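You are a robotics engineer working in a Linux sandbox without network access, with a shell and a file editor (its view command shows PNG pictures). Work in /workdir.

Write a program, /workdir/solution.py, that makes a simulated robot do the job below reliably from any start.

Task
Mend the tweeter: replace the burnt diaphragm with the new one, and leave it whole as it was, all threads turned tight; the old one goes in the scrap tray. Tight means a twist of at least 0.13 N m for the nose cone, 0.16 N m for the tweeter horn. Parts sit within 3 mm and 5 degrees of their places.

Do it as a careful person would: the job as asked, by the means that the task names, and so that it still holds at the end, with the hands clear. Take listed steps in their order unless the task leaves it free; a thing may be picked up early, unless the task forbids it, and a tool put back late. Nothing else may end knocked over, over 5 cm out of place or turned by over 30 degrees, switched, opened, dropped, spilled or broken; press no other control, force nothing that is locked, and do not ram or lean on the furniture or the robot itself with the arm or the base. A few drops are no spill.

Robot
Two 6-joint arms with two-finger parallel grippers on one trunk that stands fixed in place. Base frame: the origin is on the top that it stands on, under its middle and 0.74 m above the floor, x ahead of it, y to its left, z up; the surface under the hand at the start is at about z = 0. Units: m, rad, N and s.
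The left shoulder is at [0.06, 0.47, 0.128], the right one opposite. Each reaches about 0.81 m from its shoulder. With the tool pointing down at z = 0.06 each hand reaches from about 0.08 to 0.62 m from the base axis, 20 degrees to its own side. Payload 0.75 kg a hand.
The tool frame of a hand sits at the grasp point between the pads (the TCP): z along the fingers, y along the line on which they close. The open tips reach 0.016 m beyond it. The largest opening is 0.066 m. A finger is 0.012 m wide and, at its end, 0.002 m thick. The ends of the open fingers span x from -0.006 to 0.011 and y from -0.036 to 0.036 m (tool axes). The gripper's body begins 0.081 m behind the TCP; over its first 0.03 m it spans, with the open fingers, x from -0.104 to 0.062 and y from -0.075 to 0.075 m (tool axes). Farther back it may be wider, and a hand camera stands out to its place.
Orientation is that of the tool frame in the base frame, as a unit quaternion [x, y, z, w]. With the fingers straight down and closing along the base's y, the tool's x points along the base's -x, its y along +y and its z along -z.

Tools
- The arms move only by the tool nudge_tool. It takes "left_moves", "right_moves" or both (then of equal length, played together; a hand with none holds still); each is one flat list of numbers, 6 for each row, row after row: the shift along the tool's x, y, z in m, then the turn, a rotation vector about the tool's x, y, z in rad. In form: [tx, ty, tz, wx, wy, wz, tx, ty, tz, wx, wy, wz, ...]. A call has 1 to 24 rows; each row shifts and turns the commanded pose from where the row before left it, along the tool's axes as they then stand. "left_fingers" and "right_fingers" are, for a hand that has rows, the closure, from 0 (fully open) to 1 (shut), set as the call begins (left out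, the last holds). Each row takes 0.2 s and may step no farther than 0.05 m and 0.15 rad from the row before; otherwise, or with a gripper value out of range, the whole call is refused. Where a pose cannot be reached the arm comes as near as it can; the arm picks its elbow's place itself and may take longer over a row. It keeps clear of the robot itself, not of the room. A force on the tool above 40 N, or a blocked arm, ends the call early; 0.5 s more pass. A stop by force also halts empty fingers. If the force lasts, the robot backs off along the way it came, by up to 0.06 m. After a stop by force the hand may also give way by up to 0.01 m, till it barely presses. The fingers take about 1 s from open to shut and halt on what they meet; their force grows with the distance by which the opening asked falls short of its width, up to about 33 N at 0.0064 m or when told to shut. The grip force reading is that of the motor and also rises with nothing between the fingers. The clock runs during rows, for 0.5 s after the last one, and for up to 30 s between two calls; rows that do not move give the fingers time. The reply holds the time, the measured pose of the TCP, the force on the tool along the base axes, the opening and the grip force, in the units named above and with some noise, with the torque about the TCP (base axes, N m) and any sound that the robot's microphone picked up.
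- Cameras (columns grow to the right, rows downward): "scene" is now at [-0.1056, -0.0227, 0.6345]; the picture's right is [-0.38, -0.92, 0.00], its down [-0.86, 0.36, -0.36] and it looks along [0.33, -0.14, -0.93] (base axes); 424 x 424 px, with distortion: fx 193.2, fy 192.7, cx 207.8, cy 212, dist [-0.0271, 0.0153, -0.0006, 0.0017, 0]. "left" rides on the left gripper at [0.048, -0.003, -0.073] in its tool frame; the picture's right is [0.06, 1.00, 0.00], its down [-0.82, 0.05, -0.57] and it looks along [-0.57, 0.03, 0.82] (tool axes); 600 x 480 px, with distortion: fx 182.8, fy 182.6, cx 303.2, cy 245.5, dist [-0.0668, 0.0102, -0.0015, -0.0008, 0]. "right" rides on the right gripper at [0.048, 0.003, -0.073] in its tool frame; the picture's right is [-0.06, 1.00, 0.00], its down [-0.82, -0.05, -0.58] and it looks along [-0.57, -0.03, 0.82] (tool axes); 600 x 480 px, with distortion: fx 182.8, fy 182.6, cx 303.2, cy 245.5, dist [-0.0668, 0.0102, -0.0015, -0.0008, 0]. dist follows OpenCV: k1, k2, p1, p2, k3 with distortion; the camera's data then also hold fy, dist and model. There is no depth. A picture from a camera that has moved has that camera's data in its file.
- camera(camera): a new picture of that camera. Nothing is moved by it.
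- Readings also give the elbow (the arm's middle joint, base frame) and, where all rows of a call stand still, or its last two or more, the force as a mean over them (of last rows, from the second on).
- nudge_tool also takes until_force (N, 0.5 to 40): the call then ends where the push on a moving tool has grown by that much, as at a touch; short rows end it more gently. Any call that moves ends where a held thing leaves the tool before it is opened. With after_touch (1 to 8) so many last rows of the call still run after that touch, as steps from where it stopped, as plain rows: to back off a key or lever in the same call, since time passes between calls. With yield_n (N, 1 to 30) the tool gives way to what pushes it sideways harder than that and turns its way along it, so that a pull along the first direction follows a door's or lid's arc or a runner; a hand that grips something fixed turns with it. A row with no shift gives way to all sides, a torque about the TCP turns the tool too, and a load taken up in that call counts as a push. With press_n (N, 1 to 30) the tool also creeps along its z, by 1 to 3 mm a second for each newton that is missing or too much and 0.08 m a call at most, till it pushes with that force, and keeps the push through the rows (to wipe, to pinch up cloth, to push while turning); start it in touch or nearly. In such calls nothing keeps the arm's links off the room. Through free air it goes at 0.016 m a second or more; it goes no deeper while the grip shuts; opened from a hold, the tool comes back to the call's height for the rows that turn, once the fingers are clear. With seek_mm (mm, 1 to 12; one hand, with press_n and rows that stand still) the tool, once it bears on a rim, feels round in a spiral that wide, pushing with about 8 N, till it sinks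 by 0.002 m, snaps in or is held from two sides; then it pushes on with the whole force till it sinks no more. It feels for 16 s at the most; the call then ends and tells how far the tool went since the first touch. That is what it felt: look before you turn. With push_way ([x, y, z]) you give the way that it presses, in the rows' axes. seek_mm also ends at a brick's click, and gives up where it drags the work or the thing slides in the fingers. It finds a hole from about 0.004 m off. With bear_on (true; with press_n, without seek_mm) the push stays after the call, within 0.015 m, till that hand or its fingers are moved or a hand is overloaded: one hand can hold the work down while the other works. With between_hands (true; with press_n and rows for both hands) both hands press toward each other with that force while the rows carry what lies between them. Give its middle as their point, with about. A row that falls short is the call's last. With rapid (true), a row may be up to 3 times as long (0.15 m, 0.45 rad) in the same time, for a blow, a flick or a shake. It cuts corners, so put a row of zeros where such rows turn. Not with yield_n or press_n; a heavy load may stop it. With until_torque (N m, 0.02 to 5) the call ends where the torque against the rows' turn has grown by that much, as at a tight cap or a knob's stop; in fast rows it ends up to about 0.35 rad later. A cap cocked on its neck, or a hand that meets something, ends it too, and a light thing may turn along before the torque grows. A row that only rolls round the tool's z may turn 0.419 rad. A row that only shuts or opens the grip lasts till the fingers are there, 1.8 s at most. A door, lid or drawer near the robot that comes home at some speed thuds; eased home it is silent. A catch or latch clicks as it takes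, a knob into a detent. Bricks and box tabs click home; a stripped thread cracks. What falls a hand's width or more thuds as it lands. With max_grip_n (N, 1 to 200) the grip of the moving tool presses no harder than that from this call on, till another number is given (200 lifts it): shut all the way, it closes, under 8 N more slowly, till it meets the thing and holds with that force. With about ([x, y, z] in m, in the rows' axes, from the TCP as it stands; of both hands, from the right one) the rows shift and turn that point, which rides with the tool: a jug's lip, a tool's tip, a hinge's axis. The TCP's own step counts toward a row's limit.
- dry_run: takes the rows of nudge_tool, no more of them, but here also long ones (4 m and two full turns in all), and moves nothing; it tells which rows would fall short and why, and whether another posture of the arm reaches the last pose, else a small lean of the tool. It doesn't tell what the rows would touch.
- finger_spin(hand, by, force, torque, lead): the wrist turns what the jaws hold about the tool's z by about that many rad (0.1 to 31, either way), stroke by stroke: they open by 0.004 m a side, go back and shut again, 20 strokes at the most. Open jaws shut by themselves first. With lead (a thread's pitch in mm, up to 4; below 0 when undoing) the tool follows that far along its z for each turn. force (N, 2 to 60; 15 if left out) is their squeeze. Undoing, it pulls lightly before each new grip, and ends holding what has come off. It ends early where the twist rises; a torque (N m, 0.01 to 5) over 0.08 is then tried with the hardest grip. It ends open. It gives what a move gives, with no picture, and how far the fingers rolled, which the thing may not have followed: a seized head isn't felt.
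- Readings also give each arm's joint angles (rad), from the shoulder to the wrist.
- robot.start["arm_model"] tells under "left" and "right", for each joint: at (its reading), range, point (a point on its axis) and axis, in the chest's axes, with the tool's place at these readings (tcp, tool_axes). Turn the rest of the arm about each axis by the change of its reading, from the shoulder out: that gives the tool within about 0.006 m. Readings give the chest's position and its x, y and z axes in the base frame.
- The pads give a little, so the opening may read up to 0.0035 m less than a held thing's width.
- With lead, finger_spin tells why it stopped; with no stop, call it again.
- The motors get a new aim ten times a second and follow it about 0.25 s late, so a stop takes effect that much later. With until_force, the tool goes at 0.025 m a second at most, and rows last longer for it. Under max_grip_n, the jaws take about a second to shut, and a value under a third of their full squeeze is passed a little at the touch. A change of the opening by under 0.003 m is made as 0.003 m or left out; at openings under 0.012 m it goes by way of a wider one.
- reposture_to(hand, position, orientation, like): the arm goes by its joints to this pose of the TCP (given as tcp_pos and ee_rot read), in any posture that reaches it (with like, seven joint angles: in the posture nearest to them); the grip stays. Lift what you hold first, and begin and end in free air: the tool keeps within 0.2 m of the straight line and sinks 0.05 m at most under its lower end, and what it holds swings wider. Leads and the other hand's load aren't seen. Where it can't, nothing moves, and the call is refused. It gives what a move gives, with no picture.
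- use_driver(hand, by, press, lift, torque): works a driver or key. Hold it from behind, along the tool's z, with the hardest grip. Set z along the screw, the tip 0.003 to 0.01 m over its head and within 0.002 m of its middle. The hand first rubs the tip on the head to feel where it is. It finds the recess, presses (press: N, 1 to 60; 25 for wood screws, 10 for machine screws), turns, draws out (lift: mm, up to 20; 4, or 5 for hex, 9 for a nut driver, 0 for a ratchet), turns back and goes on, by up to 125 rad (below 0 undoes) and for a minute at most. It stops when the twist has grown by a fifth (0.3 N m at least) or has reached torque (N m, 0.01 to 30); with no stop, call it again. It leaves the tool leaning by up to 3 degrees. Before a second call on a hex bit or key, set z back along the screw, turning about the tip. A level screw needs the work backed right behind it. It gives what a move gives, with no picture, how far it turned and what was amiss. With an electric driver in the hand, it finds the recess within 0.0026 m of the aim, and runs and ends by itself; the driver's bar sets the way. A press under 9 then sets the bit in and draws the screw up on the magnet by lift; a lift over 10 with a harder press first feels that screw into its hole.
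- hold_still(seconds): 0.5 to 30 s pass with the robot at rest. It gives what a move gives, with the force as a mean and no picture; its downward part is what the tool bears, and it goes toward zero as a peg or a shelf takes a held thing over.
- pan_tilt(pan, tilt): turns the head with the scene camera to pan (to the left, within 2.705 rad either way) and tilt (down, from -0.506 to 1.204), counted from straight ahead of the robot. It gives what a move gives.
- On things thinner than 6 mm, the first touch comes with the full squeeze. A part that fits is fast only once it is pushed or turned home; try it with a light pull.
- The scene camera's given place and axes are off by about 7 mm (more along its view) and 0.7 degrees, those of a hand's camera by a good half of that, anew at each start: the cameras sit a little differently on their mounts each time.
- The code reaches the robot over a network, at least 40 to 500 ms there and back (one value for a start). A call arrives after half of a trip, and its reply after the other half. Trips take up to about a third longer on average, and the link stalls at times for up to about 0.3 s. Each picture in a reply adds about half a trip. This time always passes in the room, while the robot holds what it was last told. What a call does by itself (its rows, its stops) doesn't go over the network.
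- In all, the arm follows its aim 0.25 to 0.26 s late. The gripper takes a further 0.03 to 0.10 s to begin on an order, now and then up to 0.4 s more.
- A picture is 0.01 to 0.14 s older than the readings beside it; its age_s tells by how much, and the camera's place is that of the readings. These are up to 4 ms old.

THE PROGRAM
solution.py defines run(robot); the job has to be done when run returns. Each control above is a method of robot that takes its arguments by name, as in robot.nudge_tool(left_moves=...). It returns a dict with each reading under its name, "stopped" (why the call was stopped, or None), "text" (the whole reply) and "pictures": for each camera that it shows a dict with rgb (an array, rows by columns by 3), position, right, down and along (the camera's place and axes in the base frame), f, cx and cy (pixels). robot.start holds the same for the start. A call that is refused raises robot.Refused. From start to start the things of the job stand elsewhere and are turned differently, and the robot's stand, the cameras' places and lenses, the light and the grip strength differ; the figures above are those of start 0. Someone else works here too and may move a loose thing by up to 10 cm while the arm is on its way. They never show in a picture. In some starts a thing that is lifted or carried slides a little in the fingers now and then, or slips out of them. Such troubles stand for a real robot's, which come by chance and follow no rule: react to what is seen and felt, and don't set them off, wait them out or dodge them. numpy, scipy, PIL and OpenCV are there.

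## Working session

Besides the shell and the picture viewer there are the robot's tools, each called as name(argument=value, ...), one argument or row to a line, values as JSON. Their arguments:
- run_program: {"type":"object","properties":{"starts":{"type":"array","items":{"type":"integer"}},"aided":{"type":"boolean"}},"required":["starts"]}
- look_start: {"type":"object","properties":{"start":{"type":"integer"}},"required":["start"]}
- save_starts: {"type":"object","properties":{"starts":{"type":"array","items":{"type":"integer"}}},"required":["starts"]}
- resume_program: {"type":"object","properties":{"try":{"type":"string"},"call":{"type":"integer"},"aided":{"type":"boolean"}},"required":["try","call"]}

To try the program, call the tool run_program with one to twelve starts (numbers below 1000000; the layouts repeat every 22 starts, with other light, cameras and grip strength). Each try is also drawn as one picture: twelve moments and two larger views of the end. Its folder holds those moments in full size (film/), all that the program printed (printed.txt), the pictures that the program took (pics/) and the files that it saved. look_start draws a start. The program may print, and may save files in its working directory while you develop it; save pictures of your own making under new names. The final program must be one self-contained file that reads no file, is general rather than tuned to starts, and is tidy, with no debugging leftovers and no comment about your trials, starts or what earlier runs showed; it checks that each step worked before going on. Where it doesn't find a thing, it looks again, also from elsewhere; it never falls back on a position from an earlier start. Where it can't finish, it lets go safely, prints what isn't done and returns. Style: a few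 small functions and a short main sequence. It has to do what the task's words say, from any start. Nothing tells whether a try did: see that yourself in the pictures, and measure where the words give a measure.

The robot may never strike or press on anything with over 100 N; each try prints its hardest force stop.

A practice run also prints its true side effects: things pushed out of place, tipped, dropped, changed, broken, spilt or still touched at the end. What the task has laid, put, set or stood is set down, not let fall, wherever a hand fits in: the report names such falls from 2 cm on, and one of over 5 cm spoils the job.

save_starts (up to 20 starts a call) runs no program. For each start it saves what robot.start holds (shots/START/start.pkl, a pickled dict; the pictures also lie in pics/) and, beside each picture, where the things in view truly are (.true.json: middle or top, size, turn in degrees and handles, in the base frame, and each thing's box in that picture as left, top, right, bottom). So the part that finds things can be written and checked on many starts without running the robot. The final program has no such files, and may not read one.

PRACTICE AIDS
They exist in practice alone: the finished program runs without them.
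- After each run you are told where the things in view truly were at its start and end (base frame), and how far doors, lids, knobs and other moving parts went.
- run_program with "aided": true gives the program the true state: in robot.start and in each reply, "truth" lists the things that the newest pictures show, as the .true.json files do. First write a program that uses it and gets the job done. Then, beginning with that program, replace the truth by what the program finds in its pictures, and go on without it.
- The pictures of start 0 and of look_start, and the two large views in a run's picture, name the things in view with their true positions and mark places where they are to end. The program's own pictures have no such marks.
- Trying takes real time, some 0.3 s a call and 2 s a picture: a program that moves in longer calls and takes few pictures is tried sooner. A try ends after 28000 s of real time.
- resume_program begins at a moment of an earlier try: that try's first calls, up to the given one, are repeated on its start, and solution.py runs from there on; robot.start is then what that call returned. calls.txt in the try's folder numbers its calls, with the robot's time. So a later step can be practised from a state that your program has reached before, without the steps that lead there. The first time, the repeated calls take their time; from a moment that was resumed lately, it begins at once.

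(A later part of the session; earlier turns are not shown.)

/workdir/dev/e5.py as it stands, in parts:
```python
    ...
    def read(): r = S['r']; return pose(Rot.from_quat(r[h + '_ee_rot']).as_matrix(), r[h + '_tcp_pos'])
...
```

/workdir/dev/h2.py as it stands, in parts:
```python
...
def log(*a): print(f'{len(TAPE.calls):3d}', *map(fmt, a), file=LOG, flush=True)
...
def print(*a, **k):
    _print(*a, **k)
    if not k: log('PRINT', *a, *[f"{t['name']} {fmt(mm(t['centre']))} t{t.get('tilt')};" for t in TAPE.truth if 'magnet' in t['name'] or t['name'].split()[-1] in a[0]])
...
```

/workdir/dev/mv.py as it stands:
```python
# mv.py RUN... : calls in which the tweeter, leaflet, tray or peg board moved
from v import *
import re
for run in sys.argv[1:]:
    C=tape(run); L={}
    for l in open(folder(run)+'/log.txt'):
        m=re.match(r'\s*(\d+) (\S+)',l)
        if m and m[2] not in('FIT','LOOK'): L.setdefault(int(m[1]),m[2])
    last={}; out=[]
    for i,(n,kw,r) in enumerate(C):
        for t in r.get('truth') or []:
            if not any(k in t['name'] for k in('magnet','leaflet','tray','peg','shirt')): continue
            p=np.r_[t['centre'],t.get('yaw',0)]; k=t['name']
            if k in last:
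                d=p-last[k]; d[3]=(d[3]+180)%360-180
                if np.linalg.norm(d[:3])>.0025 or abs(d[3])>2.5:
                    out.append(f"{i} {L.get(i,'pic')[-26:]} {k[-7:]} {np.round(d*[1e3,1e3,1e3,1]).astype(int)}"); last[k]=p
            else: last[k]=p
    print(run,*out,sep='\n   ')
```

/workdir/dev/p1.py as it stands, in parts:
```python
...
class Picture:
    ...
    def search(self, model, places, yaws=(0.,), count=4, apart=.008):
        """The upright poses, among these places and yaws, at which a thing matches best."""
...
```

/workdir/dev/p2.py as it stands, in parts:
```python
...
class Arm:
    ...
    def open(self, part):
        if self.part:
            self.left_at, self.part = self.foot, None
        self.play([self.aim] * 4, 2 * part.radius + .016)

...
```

```bash
cd /workdir/dev && python3 mv.py 024_start29 024_start98 024_start122 024_start142 | cut -c1-90; grep -h RISE ../runs/024*/log.txt | awk '{print $3, ($4=="diaphragm"||$4=="cone")?$5:$4}' | sort | awk '{a[$1]=a[$1]" "$2} END{for(k in a) print k, a[k]}'
```

```text
024_start29
   65 take_off/approach/travel leaflet [1 5 0 1]
   291 put_on/run_down/roll  magnet [-2 -3  0  1]
   304 put_on/run_down/roll  magnet [-2 -2  0  1]
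   310 put_on/run_down/roll  magnet [-2 -2  0  2]
   318 put_on/run_down/roll  magnet [  4 -10   0  -4]
   345 take_off/unscrew/roll  magnet [0 0 0 5]
   357 take_off/unscrew/roll  magnet [ 3 -2  0 -3]
   364 take_off/unscrew/roll  magnet [ 4 -3  0 -3]
   453 put_on/run_down/roll  magnet [ 2 -3  0 -4]
   477 rest/travel leaflet [ 4 -1  0  1]
024_start98
   89 take_off/unscrew/roll  magnet [ 0 -4  0 -1]
   338 put_on/run_down/roll  magnet [-1 -3  0 -1]
   350 put_on/run_down/roll  magnet [-1 -3  0  1]
   357 put_on/run_down/roll  magnet [ 4 -9  0 -3]
   431 put_on/run_down/roll  magnet [-2 -4  0 -1]
   488 put_on/run_down/roll  magnet [ 0 -3  0 -2]
   495 put_on/run_down/roll  magnet [-1 -3  0 -1]
024_start122
   99 take_off/unscrew/roll  magnet [-2 -3  0  1]
   192 pick_up/grip_loose/grip g board [ 4 -4  0  0]
   298 put_on/run_down/roll  magnet [-3 -2  0  0]
   358 put_on/run_down/roll  magnet [ 1 -3  0 -2]
024_start142
   35 take_off/unscrew/roll  magnet [-5 -2  0  4]
   47 take_off/unscrew/roll  magnet [-2 -2  0  3]
   94 take_off/unscrew/roll  magnet [ 0 -3  0  0]
   106 take_off/unscrew/roll  magnet [-2 -4  0  1]
   366 put_on/run_down/roll  magnet [-2 -3  0  0]
   386 put_on/run_down/roll  magnet [ 0 -3  0  1]
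   395 move/put_on/open  magnet [-1 -7  0 -1]
   438 put_on/run_down/roll  magnet [-2 -2  0  0]
new  0.3 0.3 0.4 0.6 0.7 0.8 0.8 0.8 1 1 1.1 1.2
nose  -0.3 -0.3 -0.3 -0.4 -0.4 -0.4 -0.6 -0.6 -0.8 -0.9 -0.9 -1.5 -1.6 0.6
bush  -0.6 -1.5 -1.9 -2.2 -2.7 -2.8 -3.3 -3.5 -5.3 -7.4 1.8 2.1
horn  -0.1 -0.2 -0.3 0 0.2 0.2 0.3 0.5 0.6 0.6 0.7 0.7
```

```bash
cd /workdir && n=$(grep -n "PRINT Trouble" runs/024_start142/log.txt | head -1 | cut -d: -f1); sed -n "$((n-62)),$((n))p" runs/024_start142/log.txt | grep -v -E "FIT tweeter|LOOK" | sed -E 's/ q6 [^ ]+//; s/Tz [^ ]+//; s/ my-?[0-9]+//; s/ t[0-9]+ r / /' | cut -c1-160; echo; grep -E "^(38[5-9]|39[0-7]) " runs/024_start142/log.txt | grep -v FIT | sed -E 's/tilt \[[^]]*\]//; s/ t[0-9]+ r / /' | cut -c1-170
```

```text
245 put_on/slide_home/glide foot [-1 -0.3 46.9] lag [-0.7 2.4 7.7] tilt [-0.1 0.1] F [0.4 -0.3 2.1]  w 38.1 21 TRUE new  [0 0 47.5] y211 t0  
246 put_on/slide_home/stir foot [-0.5 -0.1 40.6] lag [0.4 0.1 -1.4] tilt [0.2 0.3] F [0.3 3.4 -1.2]  w 38.1 20.6 TRUE new  [0 0 40.5] y211 t0  
247 put_on/slide_home/stir foot [-0.6 -0.2 40.6] lag [-0.1 -0.2 3.6] tilt [0 0.4] F [-2.1 -3.9 -1.3]  w 38.1 20.7 TRUE new  [0 0 41.5] y211 t0  
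248 move/put_on/open tcp [-0.7 0 62.3] lag [-0.1 0.1 3.7] tilt [0 0.5] F [-0.1 1.5 1.3]  w 55.9 0.1 TRUE new  [0 0 40.5] y211 t0  
249 move/put_on/glide tcp [-0.3 0.2 103.5] lag [-1.4 -2.2 -8.5] tilt [-0.1 -0.2] F [-0.7 1 -3.6]  w 55.9 0.1 TRUE new  [0 0 40.5] y211 t0  
250   FIT new 0.85 moved [-1.3 -0.5 -2] tilt [1.8 1.1] at [154.6 -7.6 41]
250   RISE new diaphragm 1 TRUE new  [0 0 40.5] y211 t0
251 move/pick_up/open tcp [-0.1 0.4 107.4] lag [-1.4 -2.1 -4.8] tilt [0.1 0] F [-0.5 -0.4 -3.3]  w 31.8 0 TRUE new  [0 0 40.5] y211 t0  
252 pick_up/viewpoints/travel tcp [167.8 -415.1 128.1] lag [-1.3 4.3 -1.9] tilt [-0.7 1.1] F [5 1.4 -0.1]  w 31.8 0.1 TRUE new  [0 0 40.5] y211 t0  
253 pick_up/viewpoints/travel tcp [312.7 -454.8 90.1] lag [0.5 3.1 -0.9] tilt [-0.3 1.5] F [0.1 1 1.7]  w 31.8 0 TRUE new  [0 0 40.5] y211 t0  
254 viewpoints/travel/settle tcp [309.8 -455.7 84.2] lag [-2.4 2.2 -6.8] tilt [-1.2 1.4] F [-1.1 -0.1 -1.2]  w 31.8 0.2 TRUE new  [0 0 40.5] y211 t0  
255   FIT bush 0.7 moved [-0.3 -1 0] tilt [-0.3 0] at [467.8 -466 -0.8]
256 move/pick_up/settle tcp [312.7 -458.1 37.3] lag [0.7 0.8 1.1] tilt [-0.1 0] F [-0.5 0.7 -0.8]  w 31.8 0.1 TRUE new  [0 0 40.5] y211 t0  
257 move/pick_up/settle tcp [312.8 -458.2 35.9] lag [0.8 0.7 -0.3] tilt [-0.1 0] F [2 0.5 -1.6]  w 31.8 0.1 TRUE new  [0 0 40.5] y211 t0  
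258 move/pick_up/settle tcp [311.3 -459.2 37.5] lag [-0.7 -0.3 1.3] tilt [0.3 0] F [1.1 0.8 0.2]  w 31.8 0.1 TRUE new  [0 0 40.5] y211 t0  
259   FIT bush 0.57 moved [-0.6 0.2 0] tilt [-0.2 0.1] at [467.1 -465.8 -0.8]
260 move/pick_up/glide tcp [311.4 -459.4 14.7] lag [3.3 -1.2 3.9] tilt [0.3 -0.1] F [0.4 -0.7 1.5]  w 31.8 0.1 TRUE new  [0 0 40.5] y211 t0  
261 pick_up/grip_loose/settle tcp [311.7 -459.1 18.5] lag [0.4 -0.4 0.8] tilt [0.4 0] F [-0.9 0.3 -0.2]  w 31.8 0 TRUE new  [0 0 40.5] y211 t0  
262 pick_up/grip_loose/grip tcp [311.2 -459.7 18.6] lag [-0.5 -0.6 0.1] tilt [0.3 -0.1] F [0.1 -0.9 0.6]  w 13.7 33.1 TRUE new  [0 0 40.5] y211 t0  
263 move/pick_up/glide foot [310.5 -459.6 17.7] lag [-4.4 0.1 -8.4] tilt [-0.1 -0.2] F [-0.4 -0.6 -4.1]  w 13.7 32.8 TRUE bush [317 -465 18.5] y359 t1  
264 put_on/approach/travel foot [102.5 -148 123.3] lag [0.8 -4.3 -6.7] tilt [0.8 -0.7] F [-2.3 -5.5 -2]  w 13.7 32.6 TRUE bush [105 -148 122.5] y27 t2  
265 put_on/approach/travel foot [1.6 -0.7 96.3] lag [1.2 -0.5 -2.7] tilt [1.1 -0.5] F [0.1 -0.3 1.5]  w 13.7 32.8 TRUE bush [3 -1 94.5] y356 t2  
266 approach/travel/settle foot [2.6 -3 87.9] lag [2.3 -2.5 -11.1] tilt [0.9 -1.5] F [0.1 1.8 -0.5]  w 13.7 32.7 TRUE bush [4 -3 86.5] y355 t2  
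268 put_on/enter/settle foot [-0.7 0.4 79.2] lag [-0.8 0.4 0.2] tilt [0.1 0] F [0.6 2.3 -0.7]  w 13.7 32.8 TRUE bush [2 0 77.5] y356 t0  
269 put_on/enter/settle foot [0.5 -1.6 77] lag [0.5 -1.5 -2] tilt [0 -0.2] F [0.4 0.6 -1.3]  w 13.7 32.9 TRUE bush [3 -2 75.5] y355 t1  
270 put_on/enter/settle foot [1.3 0.5 80.5] lag [1.2 0.5 1.5] tilt [0.1 0] F [1.2 4.8 0]  w 13.7 33.3 TRUE bush [4 1 79.5] y355 t0  
272 put_on/enter/stir foot [0.5 2.6 75] lag [0.5 2.2 5] tilt [0.1 1.1] F [1.1 0.8 3.3]  w 13.7 33.6 TRUE bush [3 2 74.5] y355 t1  
274 put_on/enter/settle foot [-1.4 -0.9 76.4] lag [-1.3 -0.7 -1.6] tilt [-0.1 -0.4] F [1.4 3.4 -0.4]  w 13.7 32.9 TRUE bush [0 -1 74.5] y355 t1  
276 put_on/enter/stir foot [1.5 1.4 75.4] lag [-0.5 1 5.4] tilt [0 1] F [-0.7 -0.1 0.2]  w 13.7 32.6 TRUE bush [4 1 74.5] y355 t1  
278 put_on/enter/settle foot [-0.6 0.2 76.9] lag [-0.6 0.1 -1.1] tilt [-0.2 0.2] F [0.6 1.4 -1.6]  w 13.7 33.7 TRUE bush [1 0 75.5] y355 t0  
280 put_on/enter/stir foot [-1.2 1 75.5] lag [0.7 0.7 5.5] tilt [0.3 0.9] F [-0.5 -0.7 -0.4]  w 13.7 33.4 TRUE bush [1 1 74.5] y355 t1  
282 put_on/enter/settle foot [0 1.2 81.2] lag [0 1 3.2] tilt [0.1 0.6] F [0.7 2.5 1.1]  w 13.7 32.9 TRUE bush [2 1 79.5] y355 t0  
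284 put_on/enter/stir foot [1.2 0.9 75.5] lag [1.1 -1.2 5.5] tilt [0.2 0.5] F [-1.1 -4.4 0.4]  w 13.7 33.3 TRUE bush [3 1 74.5] y355 t0  
286 put_on/enter/settle foot [-0.1 -1.4 78.4] lag [-0.1 -1.3 0.4] tilt [0 -0.3] F [0.4 -1.3 -0.8]  w 13.7 32.9 TRUE bush [2 -2 76.5] y354 t1  
288 put_on/enter/stir foot [1.3 -0.1 75.2] lag [1.2 1.6 5.2] tilt [0.2 0.9] F [-0.9 -1.6 1.5]  w 13.7 32.6 TRUE bush [3 0 74.5] y354 t1  
290 put_on/enter/settle foot [1.5 -0.4 78.4] lag [1.4 -0.3 0.4] tilt [0.2 -0.1] F [-0.6 -5.2 -1.6]  w 13.7 33.1 TRUE bush [4 0 76.5] y354 t0  
291 PRINT Trouble with the bush: it does not go on. tweeter magnet [151 -2 37] t0; brass bush [155 -2 82] t0;

385 regrip/grip_on_tweeter/grip tcp [-0.6 -0.6 84] lag [0.4 -0.4 0.3]  q6 -2.829 F [-1.5 -4.8 -0.4] Tz 0.03 w 18.1 33.3 TRUE nose [0 0 66] y241 t0 my-108  
386 put_on/run_down/roll foot [-0.7 -0.5 66.2] lag [-0.2 0.3 0.4]  q6 -0.915 F [0.8 3.2 0] Tz 0.07 w 18.1 33.1 TRUE nose [0 0 66] y130 t0 my-107  
387 put_on/run_down/roll foot [0 0.2 66.5] lag [0 0 0]  q6 -0.122 F [0.2 2.1 0.7] Tz -0.2 w 18.1 32.8 TRUE nose [0 0 66] y84 t0 my-107 STOP stopped in row 11 (right hand)
388 tighten/regrip/open tcp [0.1 0.9 84] lag [0.1 0 -0.1]  q6 -0.129 F [-0.2 1.8 1.2] Tz -0.06 w 36.3 0.2 TRUE nose [0 0 66] y84 t0 my-107  
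389 tighten/regrip/roll tcp [-0.2 1 84] lag [-0.2 0.1 -0.1]  q6 1.356 F [-0.7 -0.8 -0.1] Tz 0.04 w 36.3 0 TRUE nose [0 0 66] y84 t0 my-107  
390   LOOK tighten/regrip/grip_on_tweeter True tweeter moved [0 -1.1] yaw 71.6 sag -4.4 lean [0.6 -1.7] tcp [-0.2 2.1 83.4] 
391 regrip/grip_on_tweeter/settle tcp [-0.7 -1.2 81] lag [-0.7 -1.2 -2.5]  q6 1.363 F [-0.9 -3.4 -1.5] Tz -0.01 w 36.3 0 TRUE nose [0 0 66] y84 t0 my-107  
392 regrip/grip_on_tweeter/settle tcp [0.2 0.3 82.7] lag [0.2 0.3 -0.8]  q6 1.358 F [-0.5 -1.5 -1.9] Tz -0.01 w 36.3 0.1 TRUE nose [0 0 66] y84 t0 my-107  
393 regrip/grip_on_tweeter/grip tcp [0.2 0.4 82.8] lag [0 0.1 0.1]  q6 1.358 F [-0.1 -0.1 -0.5] Tz -0.04 w 18.1 33.1 TRUE nose [0 0 66] y84 t0 my-107  
394 put_on/tighten/roll foot [0 0.3 66.1] lag [0 0 0.2]  q6 1.442 F [-0.1 -1.9 -0.3] Tz 0.34 w 18.1 33.1 TRUE nose [0 0 66] y84 t0 my-107  
395 move/put_on/open tcp [0.3 0.3 82.7] lag [0.1 0 0]  q6 1.457 F [-0.2 -1.1 -1.2] Tz 0.06 w 35.9 0 TRUE nose [0 0 66] y84 t0 my-108  
396 move/put_on/glide tcp [0.2 1.3 129] lag [-0.1 -0.8 -6.9]  q6 1.457 F [-0.2 0.5 -3.2] Tz 0 w 35.9 0.1 TRUE nose [0 0 66] y84 t0 my-108  
397   LOOK mend/move/put_on True tweeter moved [0 -6.6] yaw 70.5 sag -3.3 lean [0.3 -1.9] tcp [0.2 8 130.1] 
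397   RISE nose cone -0.6 TRUE nose [0 0 66] y84 t0 my-108
```

```bash
cd /workdir && grep -B1 -E "LOOK.* False" runs/024_start{54,127}/log.txt | grep -v "^--" | cut -d/ -f2- | sed -E 's/log.txt.//; s/tweeter moved.*//' | cut -c1-140; python3 - <<'E'
import glob,re
for d in sorted(glob.glob('/workdir/runs/024*')):
    L=open(d+'/log.txt').read().split('\n'); out={}
    for l in L:
        m=re.search(r'enter/stir .* foot \[(\S+) (\S+) (\S+)\].*TRUE (....) \[(\S+) (\S+) (\S+)\] y\d+ t(\d+)',l)
        if m: out.setdefault(m[4],[]).append(f'{float(m[5])-float(m[1]):.0f},{float(m[6])-float(m[2]):.0f},{float(m[7])-float(m[3]):.0f}t{m[8]}')
    print(d[-8:],*[f'{k} x{len(v)} {v[0]}' for k,v in out.items()],sep=' | ')
E
```

```text
024_start54/ 82   FIT tweeter 0.26 moved [2.5 -2.3 2.8] tilt [-0.3 -1] at [161.9 -1.3 2.8]
024_start54/ 82   LOOK unscrew/regrip/grip_on_tweeter False 
024_start54/ 88   FIT tweeter 0.28 moved [1.1 -2.5 4.8] tilt [0.7 -1.4] at [160.5 -1.5 4.8]
024_start54/ 88   LOOK unscrew/regrip/grip_on_tweeter False 
024_start54/ 94   FIT tweeter 0.33 moved [-0.1 -4.2 -0.6] tilt [0.3 -0.5] at [159.3 -3.2 -0.6]
024_start54/ 94   LOOK unscrew/regrip/grip_on_tweeter False 
024_start54/100   FIT tweeter 0.38 moved [0 -4.4 0.4] tilt [0.4 -0.6] at [159.4 -3.4 0.4]
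024_start54/100   LOOK unscrew/regrip/grip_on_tweeter False 
024_start54/157   FIT tweeter 0.4 moved [1 0.9 0.4] tilt [-0.1 0.9] at [160.3 -2.2 0.4]
024_start54/157   LOOK move/take_off/grip_on_tweeter False 
024_start127/ 31   FIT tweeter 0.39 moved [-2.7 -1.5 -1.5] tilt [-0.6 -0.1] at [201.8 -17.8 -1.5]
024_start127/ 31   LOOK unscrew/regrip/grip_on_tweeter False 
start122 | new  x1 2,-0,-0t0 | bush x3 2,-0,-0t1 | nose x1 1,1,-0t0 | horn x1 -1,-1,-1t0
start127 | new  x1 1,-0,0t1 | bush x1 1,0,-0t0 | nose x1 0,1,-1t1 | horn x1 -1,-1,0t0
start142 | new  x1 0,-0,-0t0 | bush x8 2,-1,-0t1 | nose x1 -0,0,-2t0 | horn x1 -1,-2,0t0
_start26 | new  x1 -0,-0,0t0 | bush x1 1,-0,1t1 | nose x1 -0,0,-1t0 | horn x1 -1,-1,0t0
_start27 | new  x1 1,0,-0t1 | bush x1 2,-0,-1t2 | nose x1 0,0,-0t0 | horn x1 -1,-1,-0t0
_start28 | new  x1 1,-1,-1t0 | bush x3 0,0,-1t1 | nose x1 1,1,-1t0 | horn x1 -1,-1,-0t0
_start29 | new  x1 0,-1,1t0 | bush x1 1,-1,0t2 | nose x2 -0,-0,-1t0 | horn x1 -1,-2,-3t0
_start31 | new  x1 1,0,-1t0 | bush x1 -0,0,1t1 | nose x1 -1,-0,-1t0 | horn x1 -0,-1,-1t0
_start33 | new  x1 2,-0,-1t0 | bush x1 0,-0,0t1 | nose x1 0,0,-0t1 | horn x1 -0,-0,0t0
_start54 | new  x1 -1,-2,-0t1 | bush x1 0,-1,1t2 | nose x1 -2,0,-0t0 | horn x1 -0,-2,-0t2
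_start76 | new  x1 0,-1,-0t0 | bush x3 2,1,-1t1 | nose x1 0,0,-1t0 | horn x1 -1,-1,-1t0
_start98 | new  x5 0,0,2t3 | bush x1 0,-0,-1t1 | nose x2 -0,0,-1t0 | horn x1 -1,-2,-0t0
```

```bash
cd /workdir && wc -l dev/p1.py dev/p2.py dev/p3.py && cat dev/p2.py
```

```text
  235 dev/p1.py
  258 dev/p2.py
  391 dev/p3.py
  884 total

# ---- The parts

def horn_model(eye):
    return joined(ring(.0275, .054, 28, ANY), ring(.0244, .054, 20, LIGHTER), ring(.0125, .017, 12, ANY))


def cone_model(eye):
    return outline([(.01, 0), (.01, .017), (.0094, .021), (.0078, .0255), (.0053, .029), (.0025, .0312)], eye, 24, ANY)


def bush_model(eye):
    return outline([(.008, 0), (.008, .011)], eye, 20, -YELLOWER)


def burnt_model(eye):
    return outline([(.02, 0), (.02, .014)], eye, 32, LIGHTER)


def new_model(eye):
    return joined(ring(.0196, .0135, 24, -BLUER), ring(.01565, .0144, 24, BLUER), ring(.0083, .0142, 16, -BLUER))


# seat: height of its foot on the tweeter; hold: the TCP's height over its foot; squeeze: grip force;
# pitch, turns, twist: its thread and what counts as tight.
Part = namedtuple('Part', 'name model radius height seat hold squeeze pitch turns twist', defaults=(0, 0, 0))
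HORN = Part('horn', horn_model, .028, .054, .04, .042, 200, .0015, 3, .16)
CONE = Part('nose cone', cone_model, .01, .032, .066, .0175, 200, .001, 4, .13)
BUSH = Part('bush', bush_model, .008, .011, .055, .0185, 200)
BURNT = Part('burnt diaphragm', burnt_model, .02, .015, .04, .022, 25)
NEW = Part('new diaphragm', new_model, .02, .015, .04, .022, 25)

BOARD_TOP, COLLAR_TOP, STUD_TOP, CONE_TOP, TRAY_FLOOR = .0155, .046, .074, .098, .004
TRAVEL = .13
ROLL = 2.85
ASIDES = np.array([[0, 0, 0], [0, 0, .01], [0, .025, .02], [0, -.025, .02], [0, 0, .04]])
YAWS = np.arange(18) * np.pi / 18


def best(fits):
    return max(fits, key=lambda fit: fit[1])


def heading(T):
    return np.arctan2(-T[0, 1], T[1, 1])


def flat(place, z=0.):
    return np.r_[place[:2], z]


# ---- An arm

class Arm:
    """An arm, with what its camera has told it: how it hangs, where the tweeter is and how a part sits in the hand."""

    def __init__(self, robot, side):
        self.robot, self.side = robot, side
        self.joints = robot.start['arm_model'][side]
        self.shoulder = flat(self.joints['point'][0])
        self.sag, self.lean = 0., np.zeros(3)
        self.tweeter = self.part = self.grasp = self.left_at = None
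        self.mounted = False
        self.take(robot.start)
        self.aim = self.read
        self.mount = inv(self.read) @ Picture(robot.start['pictures'][side]).camera

    def take(self, reply):
        def own(name):
            return reply[f'{self.side}_{name}']
        self.read = pose(Rotation.from_quat(own('ee_rot')).as_matrix(), own('tcp_pos'))
        self.width, self.angles, self.stopped = own('gripper_width'), own('joint angles'), reply['stopped']
        self.push, self.twist = own('contact_force')[2], own('wrist_torque')[2]
        if self.stopped or 'out of reach' in reply['text']:
            self.aim = self.read

    def polar(self, place):
        x, y, _ = place - self.shoulder
        return np.hypot(x, y), np.arctan2(y, x)

    def within(self, place, near, far):
        """The nearest place at such a distance from the shoulder."""
        r = self.polar(place)[0]
        return place + flat(place - self.shoulder) * (np.clip(r, near, far) / r - 1)

    def swing(self, place):
        return rot(self.polar(place)[1] * UP)

    def error(self, T):
        """The step from a pose as the motors read it to the true one."""
        return np.r_[self.sag * UP, self.swing(T[:3, 3]) @ self.lean]

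    @property
    def tool(self):
        return moved(self.read, self.error(self.read))

    @property
    def at(self):
        return self.tool[:3, 3]

    @property
    def foot(self):
        """Where the foot of the held part is, or the TCP of an empty hand."""
        return (self.tool @ self.grasp)[:3, 3] if self.part else self.at

    def over(self, z):
        return flat(self.tweeter[:3, 3], z)

    def facing(self, place):
        """A yaw that turns the hand's long side away from the trunk or the arm's base, whichever is nearer."""
        x, y, _ = min(flat(place), flat(place) - self.shoulder, key=np.linalg.norm)
        return np.arctan2(y, x)

    def goal(self, place, yaw=None):
        """The tool pose, pointing down, that brings the foot to this place."""
        T = down(place, heading(self.tool) if yaw is None else yaw)
        return T @ upright(-self.grasp[:3, 3]) if self.part else T

    def play(self, poses, opening=None, **options):
        if opening is not None:
            options[self.side + '_fingers'] = float(np.clip(1 - opening / .066, 0, 1))
        for first in range(0, len(poses), 24):
            rows = []
            for T in poses[first:first + 24]:
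                rows += gap(np.eye(4), inv(self.aim) @ T).tolist()
                self.aim = T
            self.take(self.robot.nudge_tool(**{self.side + '_moves': rows}, **options))
            if self.part and (self.width < 2 * self.part.radius - .008 or 'left the tool' in str(self.stopped)):
                self.left_at, self.part = self.foot, None
                raise Trouble('it has slipped out of the fingers')
            if self.stopped and 'torque' in self.stopped:
                return
            if self.stopped:
                raise Trouble(self.stopped)

    def line(self, *goals):
        poses = [self.aim]
        for goal in goals:
            start = poses[-1]
            step = gap(start, moved(goal, -self.error(goal)))
            count = int(max(np.linalg.norm(step[:3]) / .03, np.linalg.norm(step[3:]) / .14)) + 1
            poses += [moved(start, step * (i + 1) / count) for i in range(count)]
        return poses[1:]

    def arc(self, start, end):
        """Places that lead round the shoulder: far enough out to spare the elbow, and in front of the leaflet."""
        count = int(abs(self.polar(start)[1] - self.polar(end)[1]) / .25)
        for r, a in np.linspace(self.polar(start), self.polar(end), count + 2) if count else []:
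            r = max(min(r, .2 / max(np.cos(a), .01)), .27)
            yield self.shoulder + [r * np.cos(a), r * np.sin(a), min(start[2], end[2])]

    def travel(self, place, opening=None):
        """Go up, across and down to a place that has room for the arm to sag."""
        start, end = (self.within(flat(p, max(p[2], TRAVEL)), .23, 1) for p in (self.foot, place))
        way = [self.goal(p, self.facing(p)) for p in (*self.arc(start, end), end, place)]
        self.play(self.line(self.goal(start), *way), opening)
        self.settle(place, tries=1)
        if np.linalg.norm(self.foot - place) > .03:
            raise Trouble(f'the {self.side} hand does not get where it has to go')

    def viewpoints(self, guesses, height):
        """Go over one guessed place after another, as near as is easy, from a little more to the side each time."""
        for aside, place in zip(ASIDES, guesses):
            self.travel(self.within(flat(place, height), .23, .5) + self.swing(place) @ aside)
            yield place

    def settle(self, place, within=.0008, tries=3):
        """Shake the joints out of their friction at a place, and count what remains as part of the command."""
        for _ in range(tries):
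            poses = self.line(self.goal(place))
            shake = [.0005 * (12 - k) * np.r_[np.cos(a), np.sin(a), .7 * np.cos(a + 2.3), 0, 0, 0]
                     for k, a in enumerate(np.arange(12) * np.pi / 2)]
            self.play(poses + [moved(poses[-1], step) for step in shake] + poses[-1:])
            self.aim = self.read
            if np.linalg.norm((self.foot - place) * [1, 1, .6]) < within and np.linalg.norm(self.tool[:2, 2]) < .012:
                break

    def jacobian(self):
        T, axes, points = np.eye(4), [], []
        for j in (0, 1, 3, 4, 5, 6):
            axes.append(T[:3, :3] @ self.joints['axis'][j])
            points.append(apply(T, self.joints['point'][j]))
            turn = rot(axes[-1] * (self.angles[j] - self.joints['at'][j]))
            T = pose(turn, points[-1] - turn @ points[-1]) @ T
        return np.hstack([np.cross(axes, apply(T, self.joints['tcp']) - points), axes]).T

    def glide(self, place):
        """A short, straight move: each joint is first led by as much as its friction holds it back."""
        J, step = self.jacobian(), gap(self.tool, self.goal(place))
        turn, lead = np.linalg.solve(J, step), np.linalg.solve(J, gap(self.read, self.aim))
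        needed = np.sign(turn) * np.maximum([.004, .012, .008, .003, .003, 0], lead * np.sign(turn))
        start = moved(self.read, J @ (lead + np.minimum(abs(turn) / .003, 1) * (needed - lead)))
        count = int(np.linalg.norm(step[:3]) / .004) + 1
        self.play([moved(start, step * i / count) for i in range(count + 1)])

    def stir(self, place, wiggle=0.):
        """Press toward a place in shrinking circles, so that a hole finds its pin."""
        end = self.line(self.goal(place))[-1]
        steps = [np.r_[.007 * (1 - k / 30) * np.r_[np.cos(a), np.sin(a)], .003 * np.cos(a * 5 / 3), 0, 0, wiggle * np.sin(a * 5 / 4)]
                 for k, a in enumerate(np.arange(21) * .4 * np.pi)]
        self.play([moved(end, step) for step in steps] + [end])

    def roll(self, to, pitch=0., step=.4, **options):
        """Turn the last joint to an angle, following a thread of this pitch."""
        by = to - self.angles[6]
        angles = np.linspace(0, by, int(abs(by) / step) + 2)[1:]
        self.play([self.aim @ upright(pitch * a / (2 * np.pi) * UP, a) for a in angles], **options)

    def grip(self, part, foot):
        """Shut the fingers on a part that stands at this place. Tells whether they hold it."""
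        self.play([self.aim], 0, max_grip_n=part.squeeze)
        if not -.005 < self.width - 2 * part.radius < .002:
            return False
        self.part, self.grasp = part, inv(self.tool) @ upright(foot)
        self.grasp[1, 3] = 0
        return True

    def open(self, part):
        if self.part:
            self.left_at, self.part = self.foot, None
        self.play([self.aim] * 4, 2 * part.radius + .016)

    def picture(self, fingers=False):
        pic = Picture(self.robot.camera(camera=self.side)['pictures'][self.side])
        pic.camera = self.tool @ self.mount
        for uv in [] if fingers else np.split(pic.project(apply(self.tool, finger_model(self.width)[0][:, 2])), 2):
            pic.hide(np.vstack([uv, 9 * uv[0] - 8 * uv[5], 9 * uv[-1] - 8 * uv[9]]))
        if self.part:
            body = np.vstack([circle(self.part.radius, z) for z in (0, self.part.height)])
            pic.hide(pic.project(apply(self.tool @ self.grasp, body)))
        return pic

    def fit_mount(self):
        """Find how the camera sits on the hand from the outline of the fingers."""
        pic, tool = self.picture(fingers=True), self.tool
        pivot = pose(tool[:3, :3], pic.camera[:3, 3])
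        seen, share = best(pic.fit(lambda eye: finger_model(self.width), tool @ upright([x, 0, z]), [.008] * 3 + [.006] * 3,
                                   pivot, (12, 6, 3, 2, 2)) for x in (-.005, 0, .005) for z in (-.005, 0, .005))
        if share > .6:
            self.mount, self.mounted = inv(seen) @ pic.camera, True

    def look(self, reach=0.):
        """Measure the hand against the tweeter. Gives the picture if that worked, else None."""
        pic = self.picture()
        if reach:
            guesses = pic.search(tweeter_model, grid(self.over(0), reach, .004), YAWS, 12)
            seen, share = best(pic.fit(tweeter_model, T, [.02] * 3 + [.1] * 3, self.tool, (10, 6, 4, 3, 2, 2)) for T in guesses)
        else:
            seen, share = pic.fit(tweeter_model, self.tweeter, [.002] * 3 + [.012] * 3, self.tool)
        if share < (.55 if reach else .42):
            return None
        hand = inv(seen) @ self.tool
        self.tweeter = upright(flat(self.at), heading(self.read) - heading(hand)) @ upright(-flat(hand[:3, 3]))
        error = gap(self.read, self.tweeter @ hand)
        self.sag, self.lean = error[2], self.swing(self.at).T @ error[3:]
        pic.camera = self.tool @ self.mount
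        return pic
```

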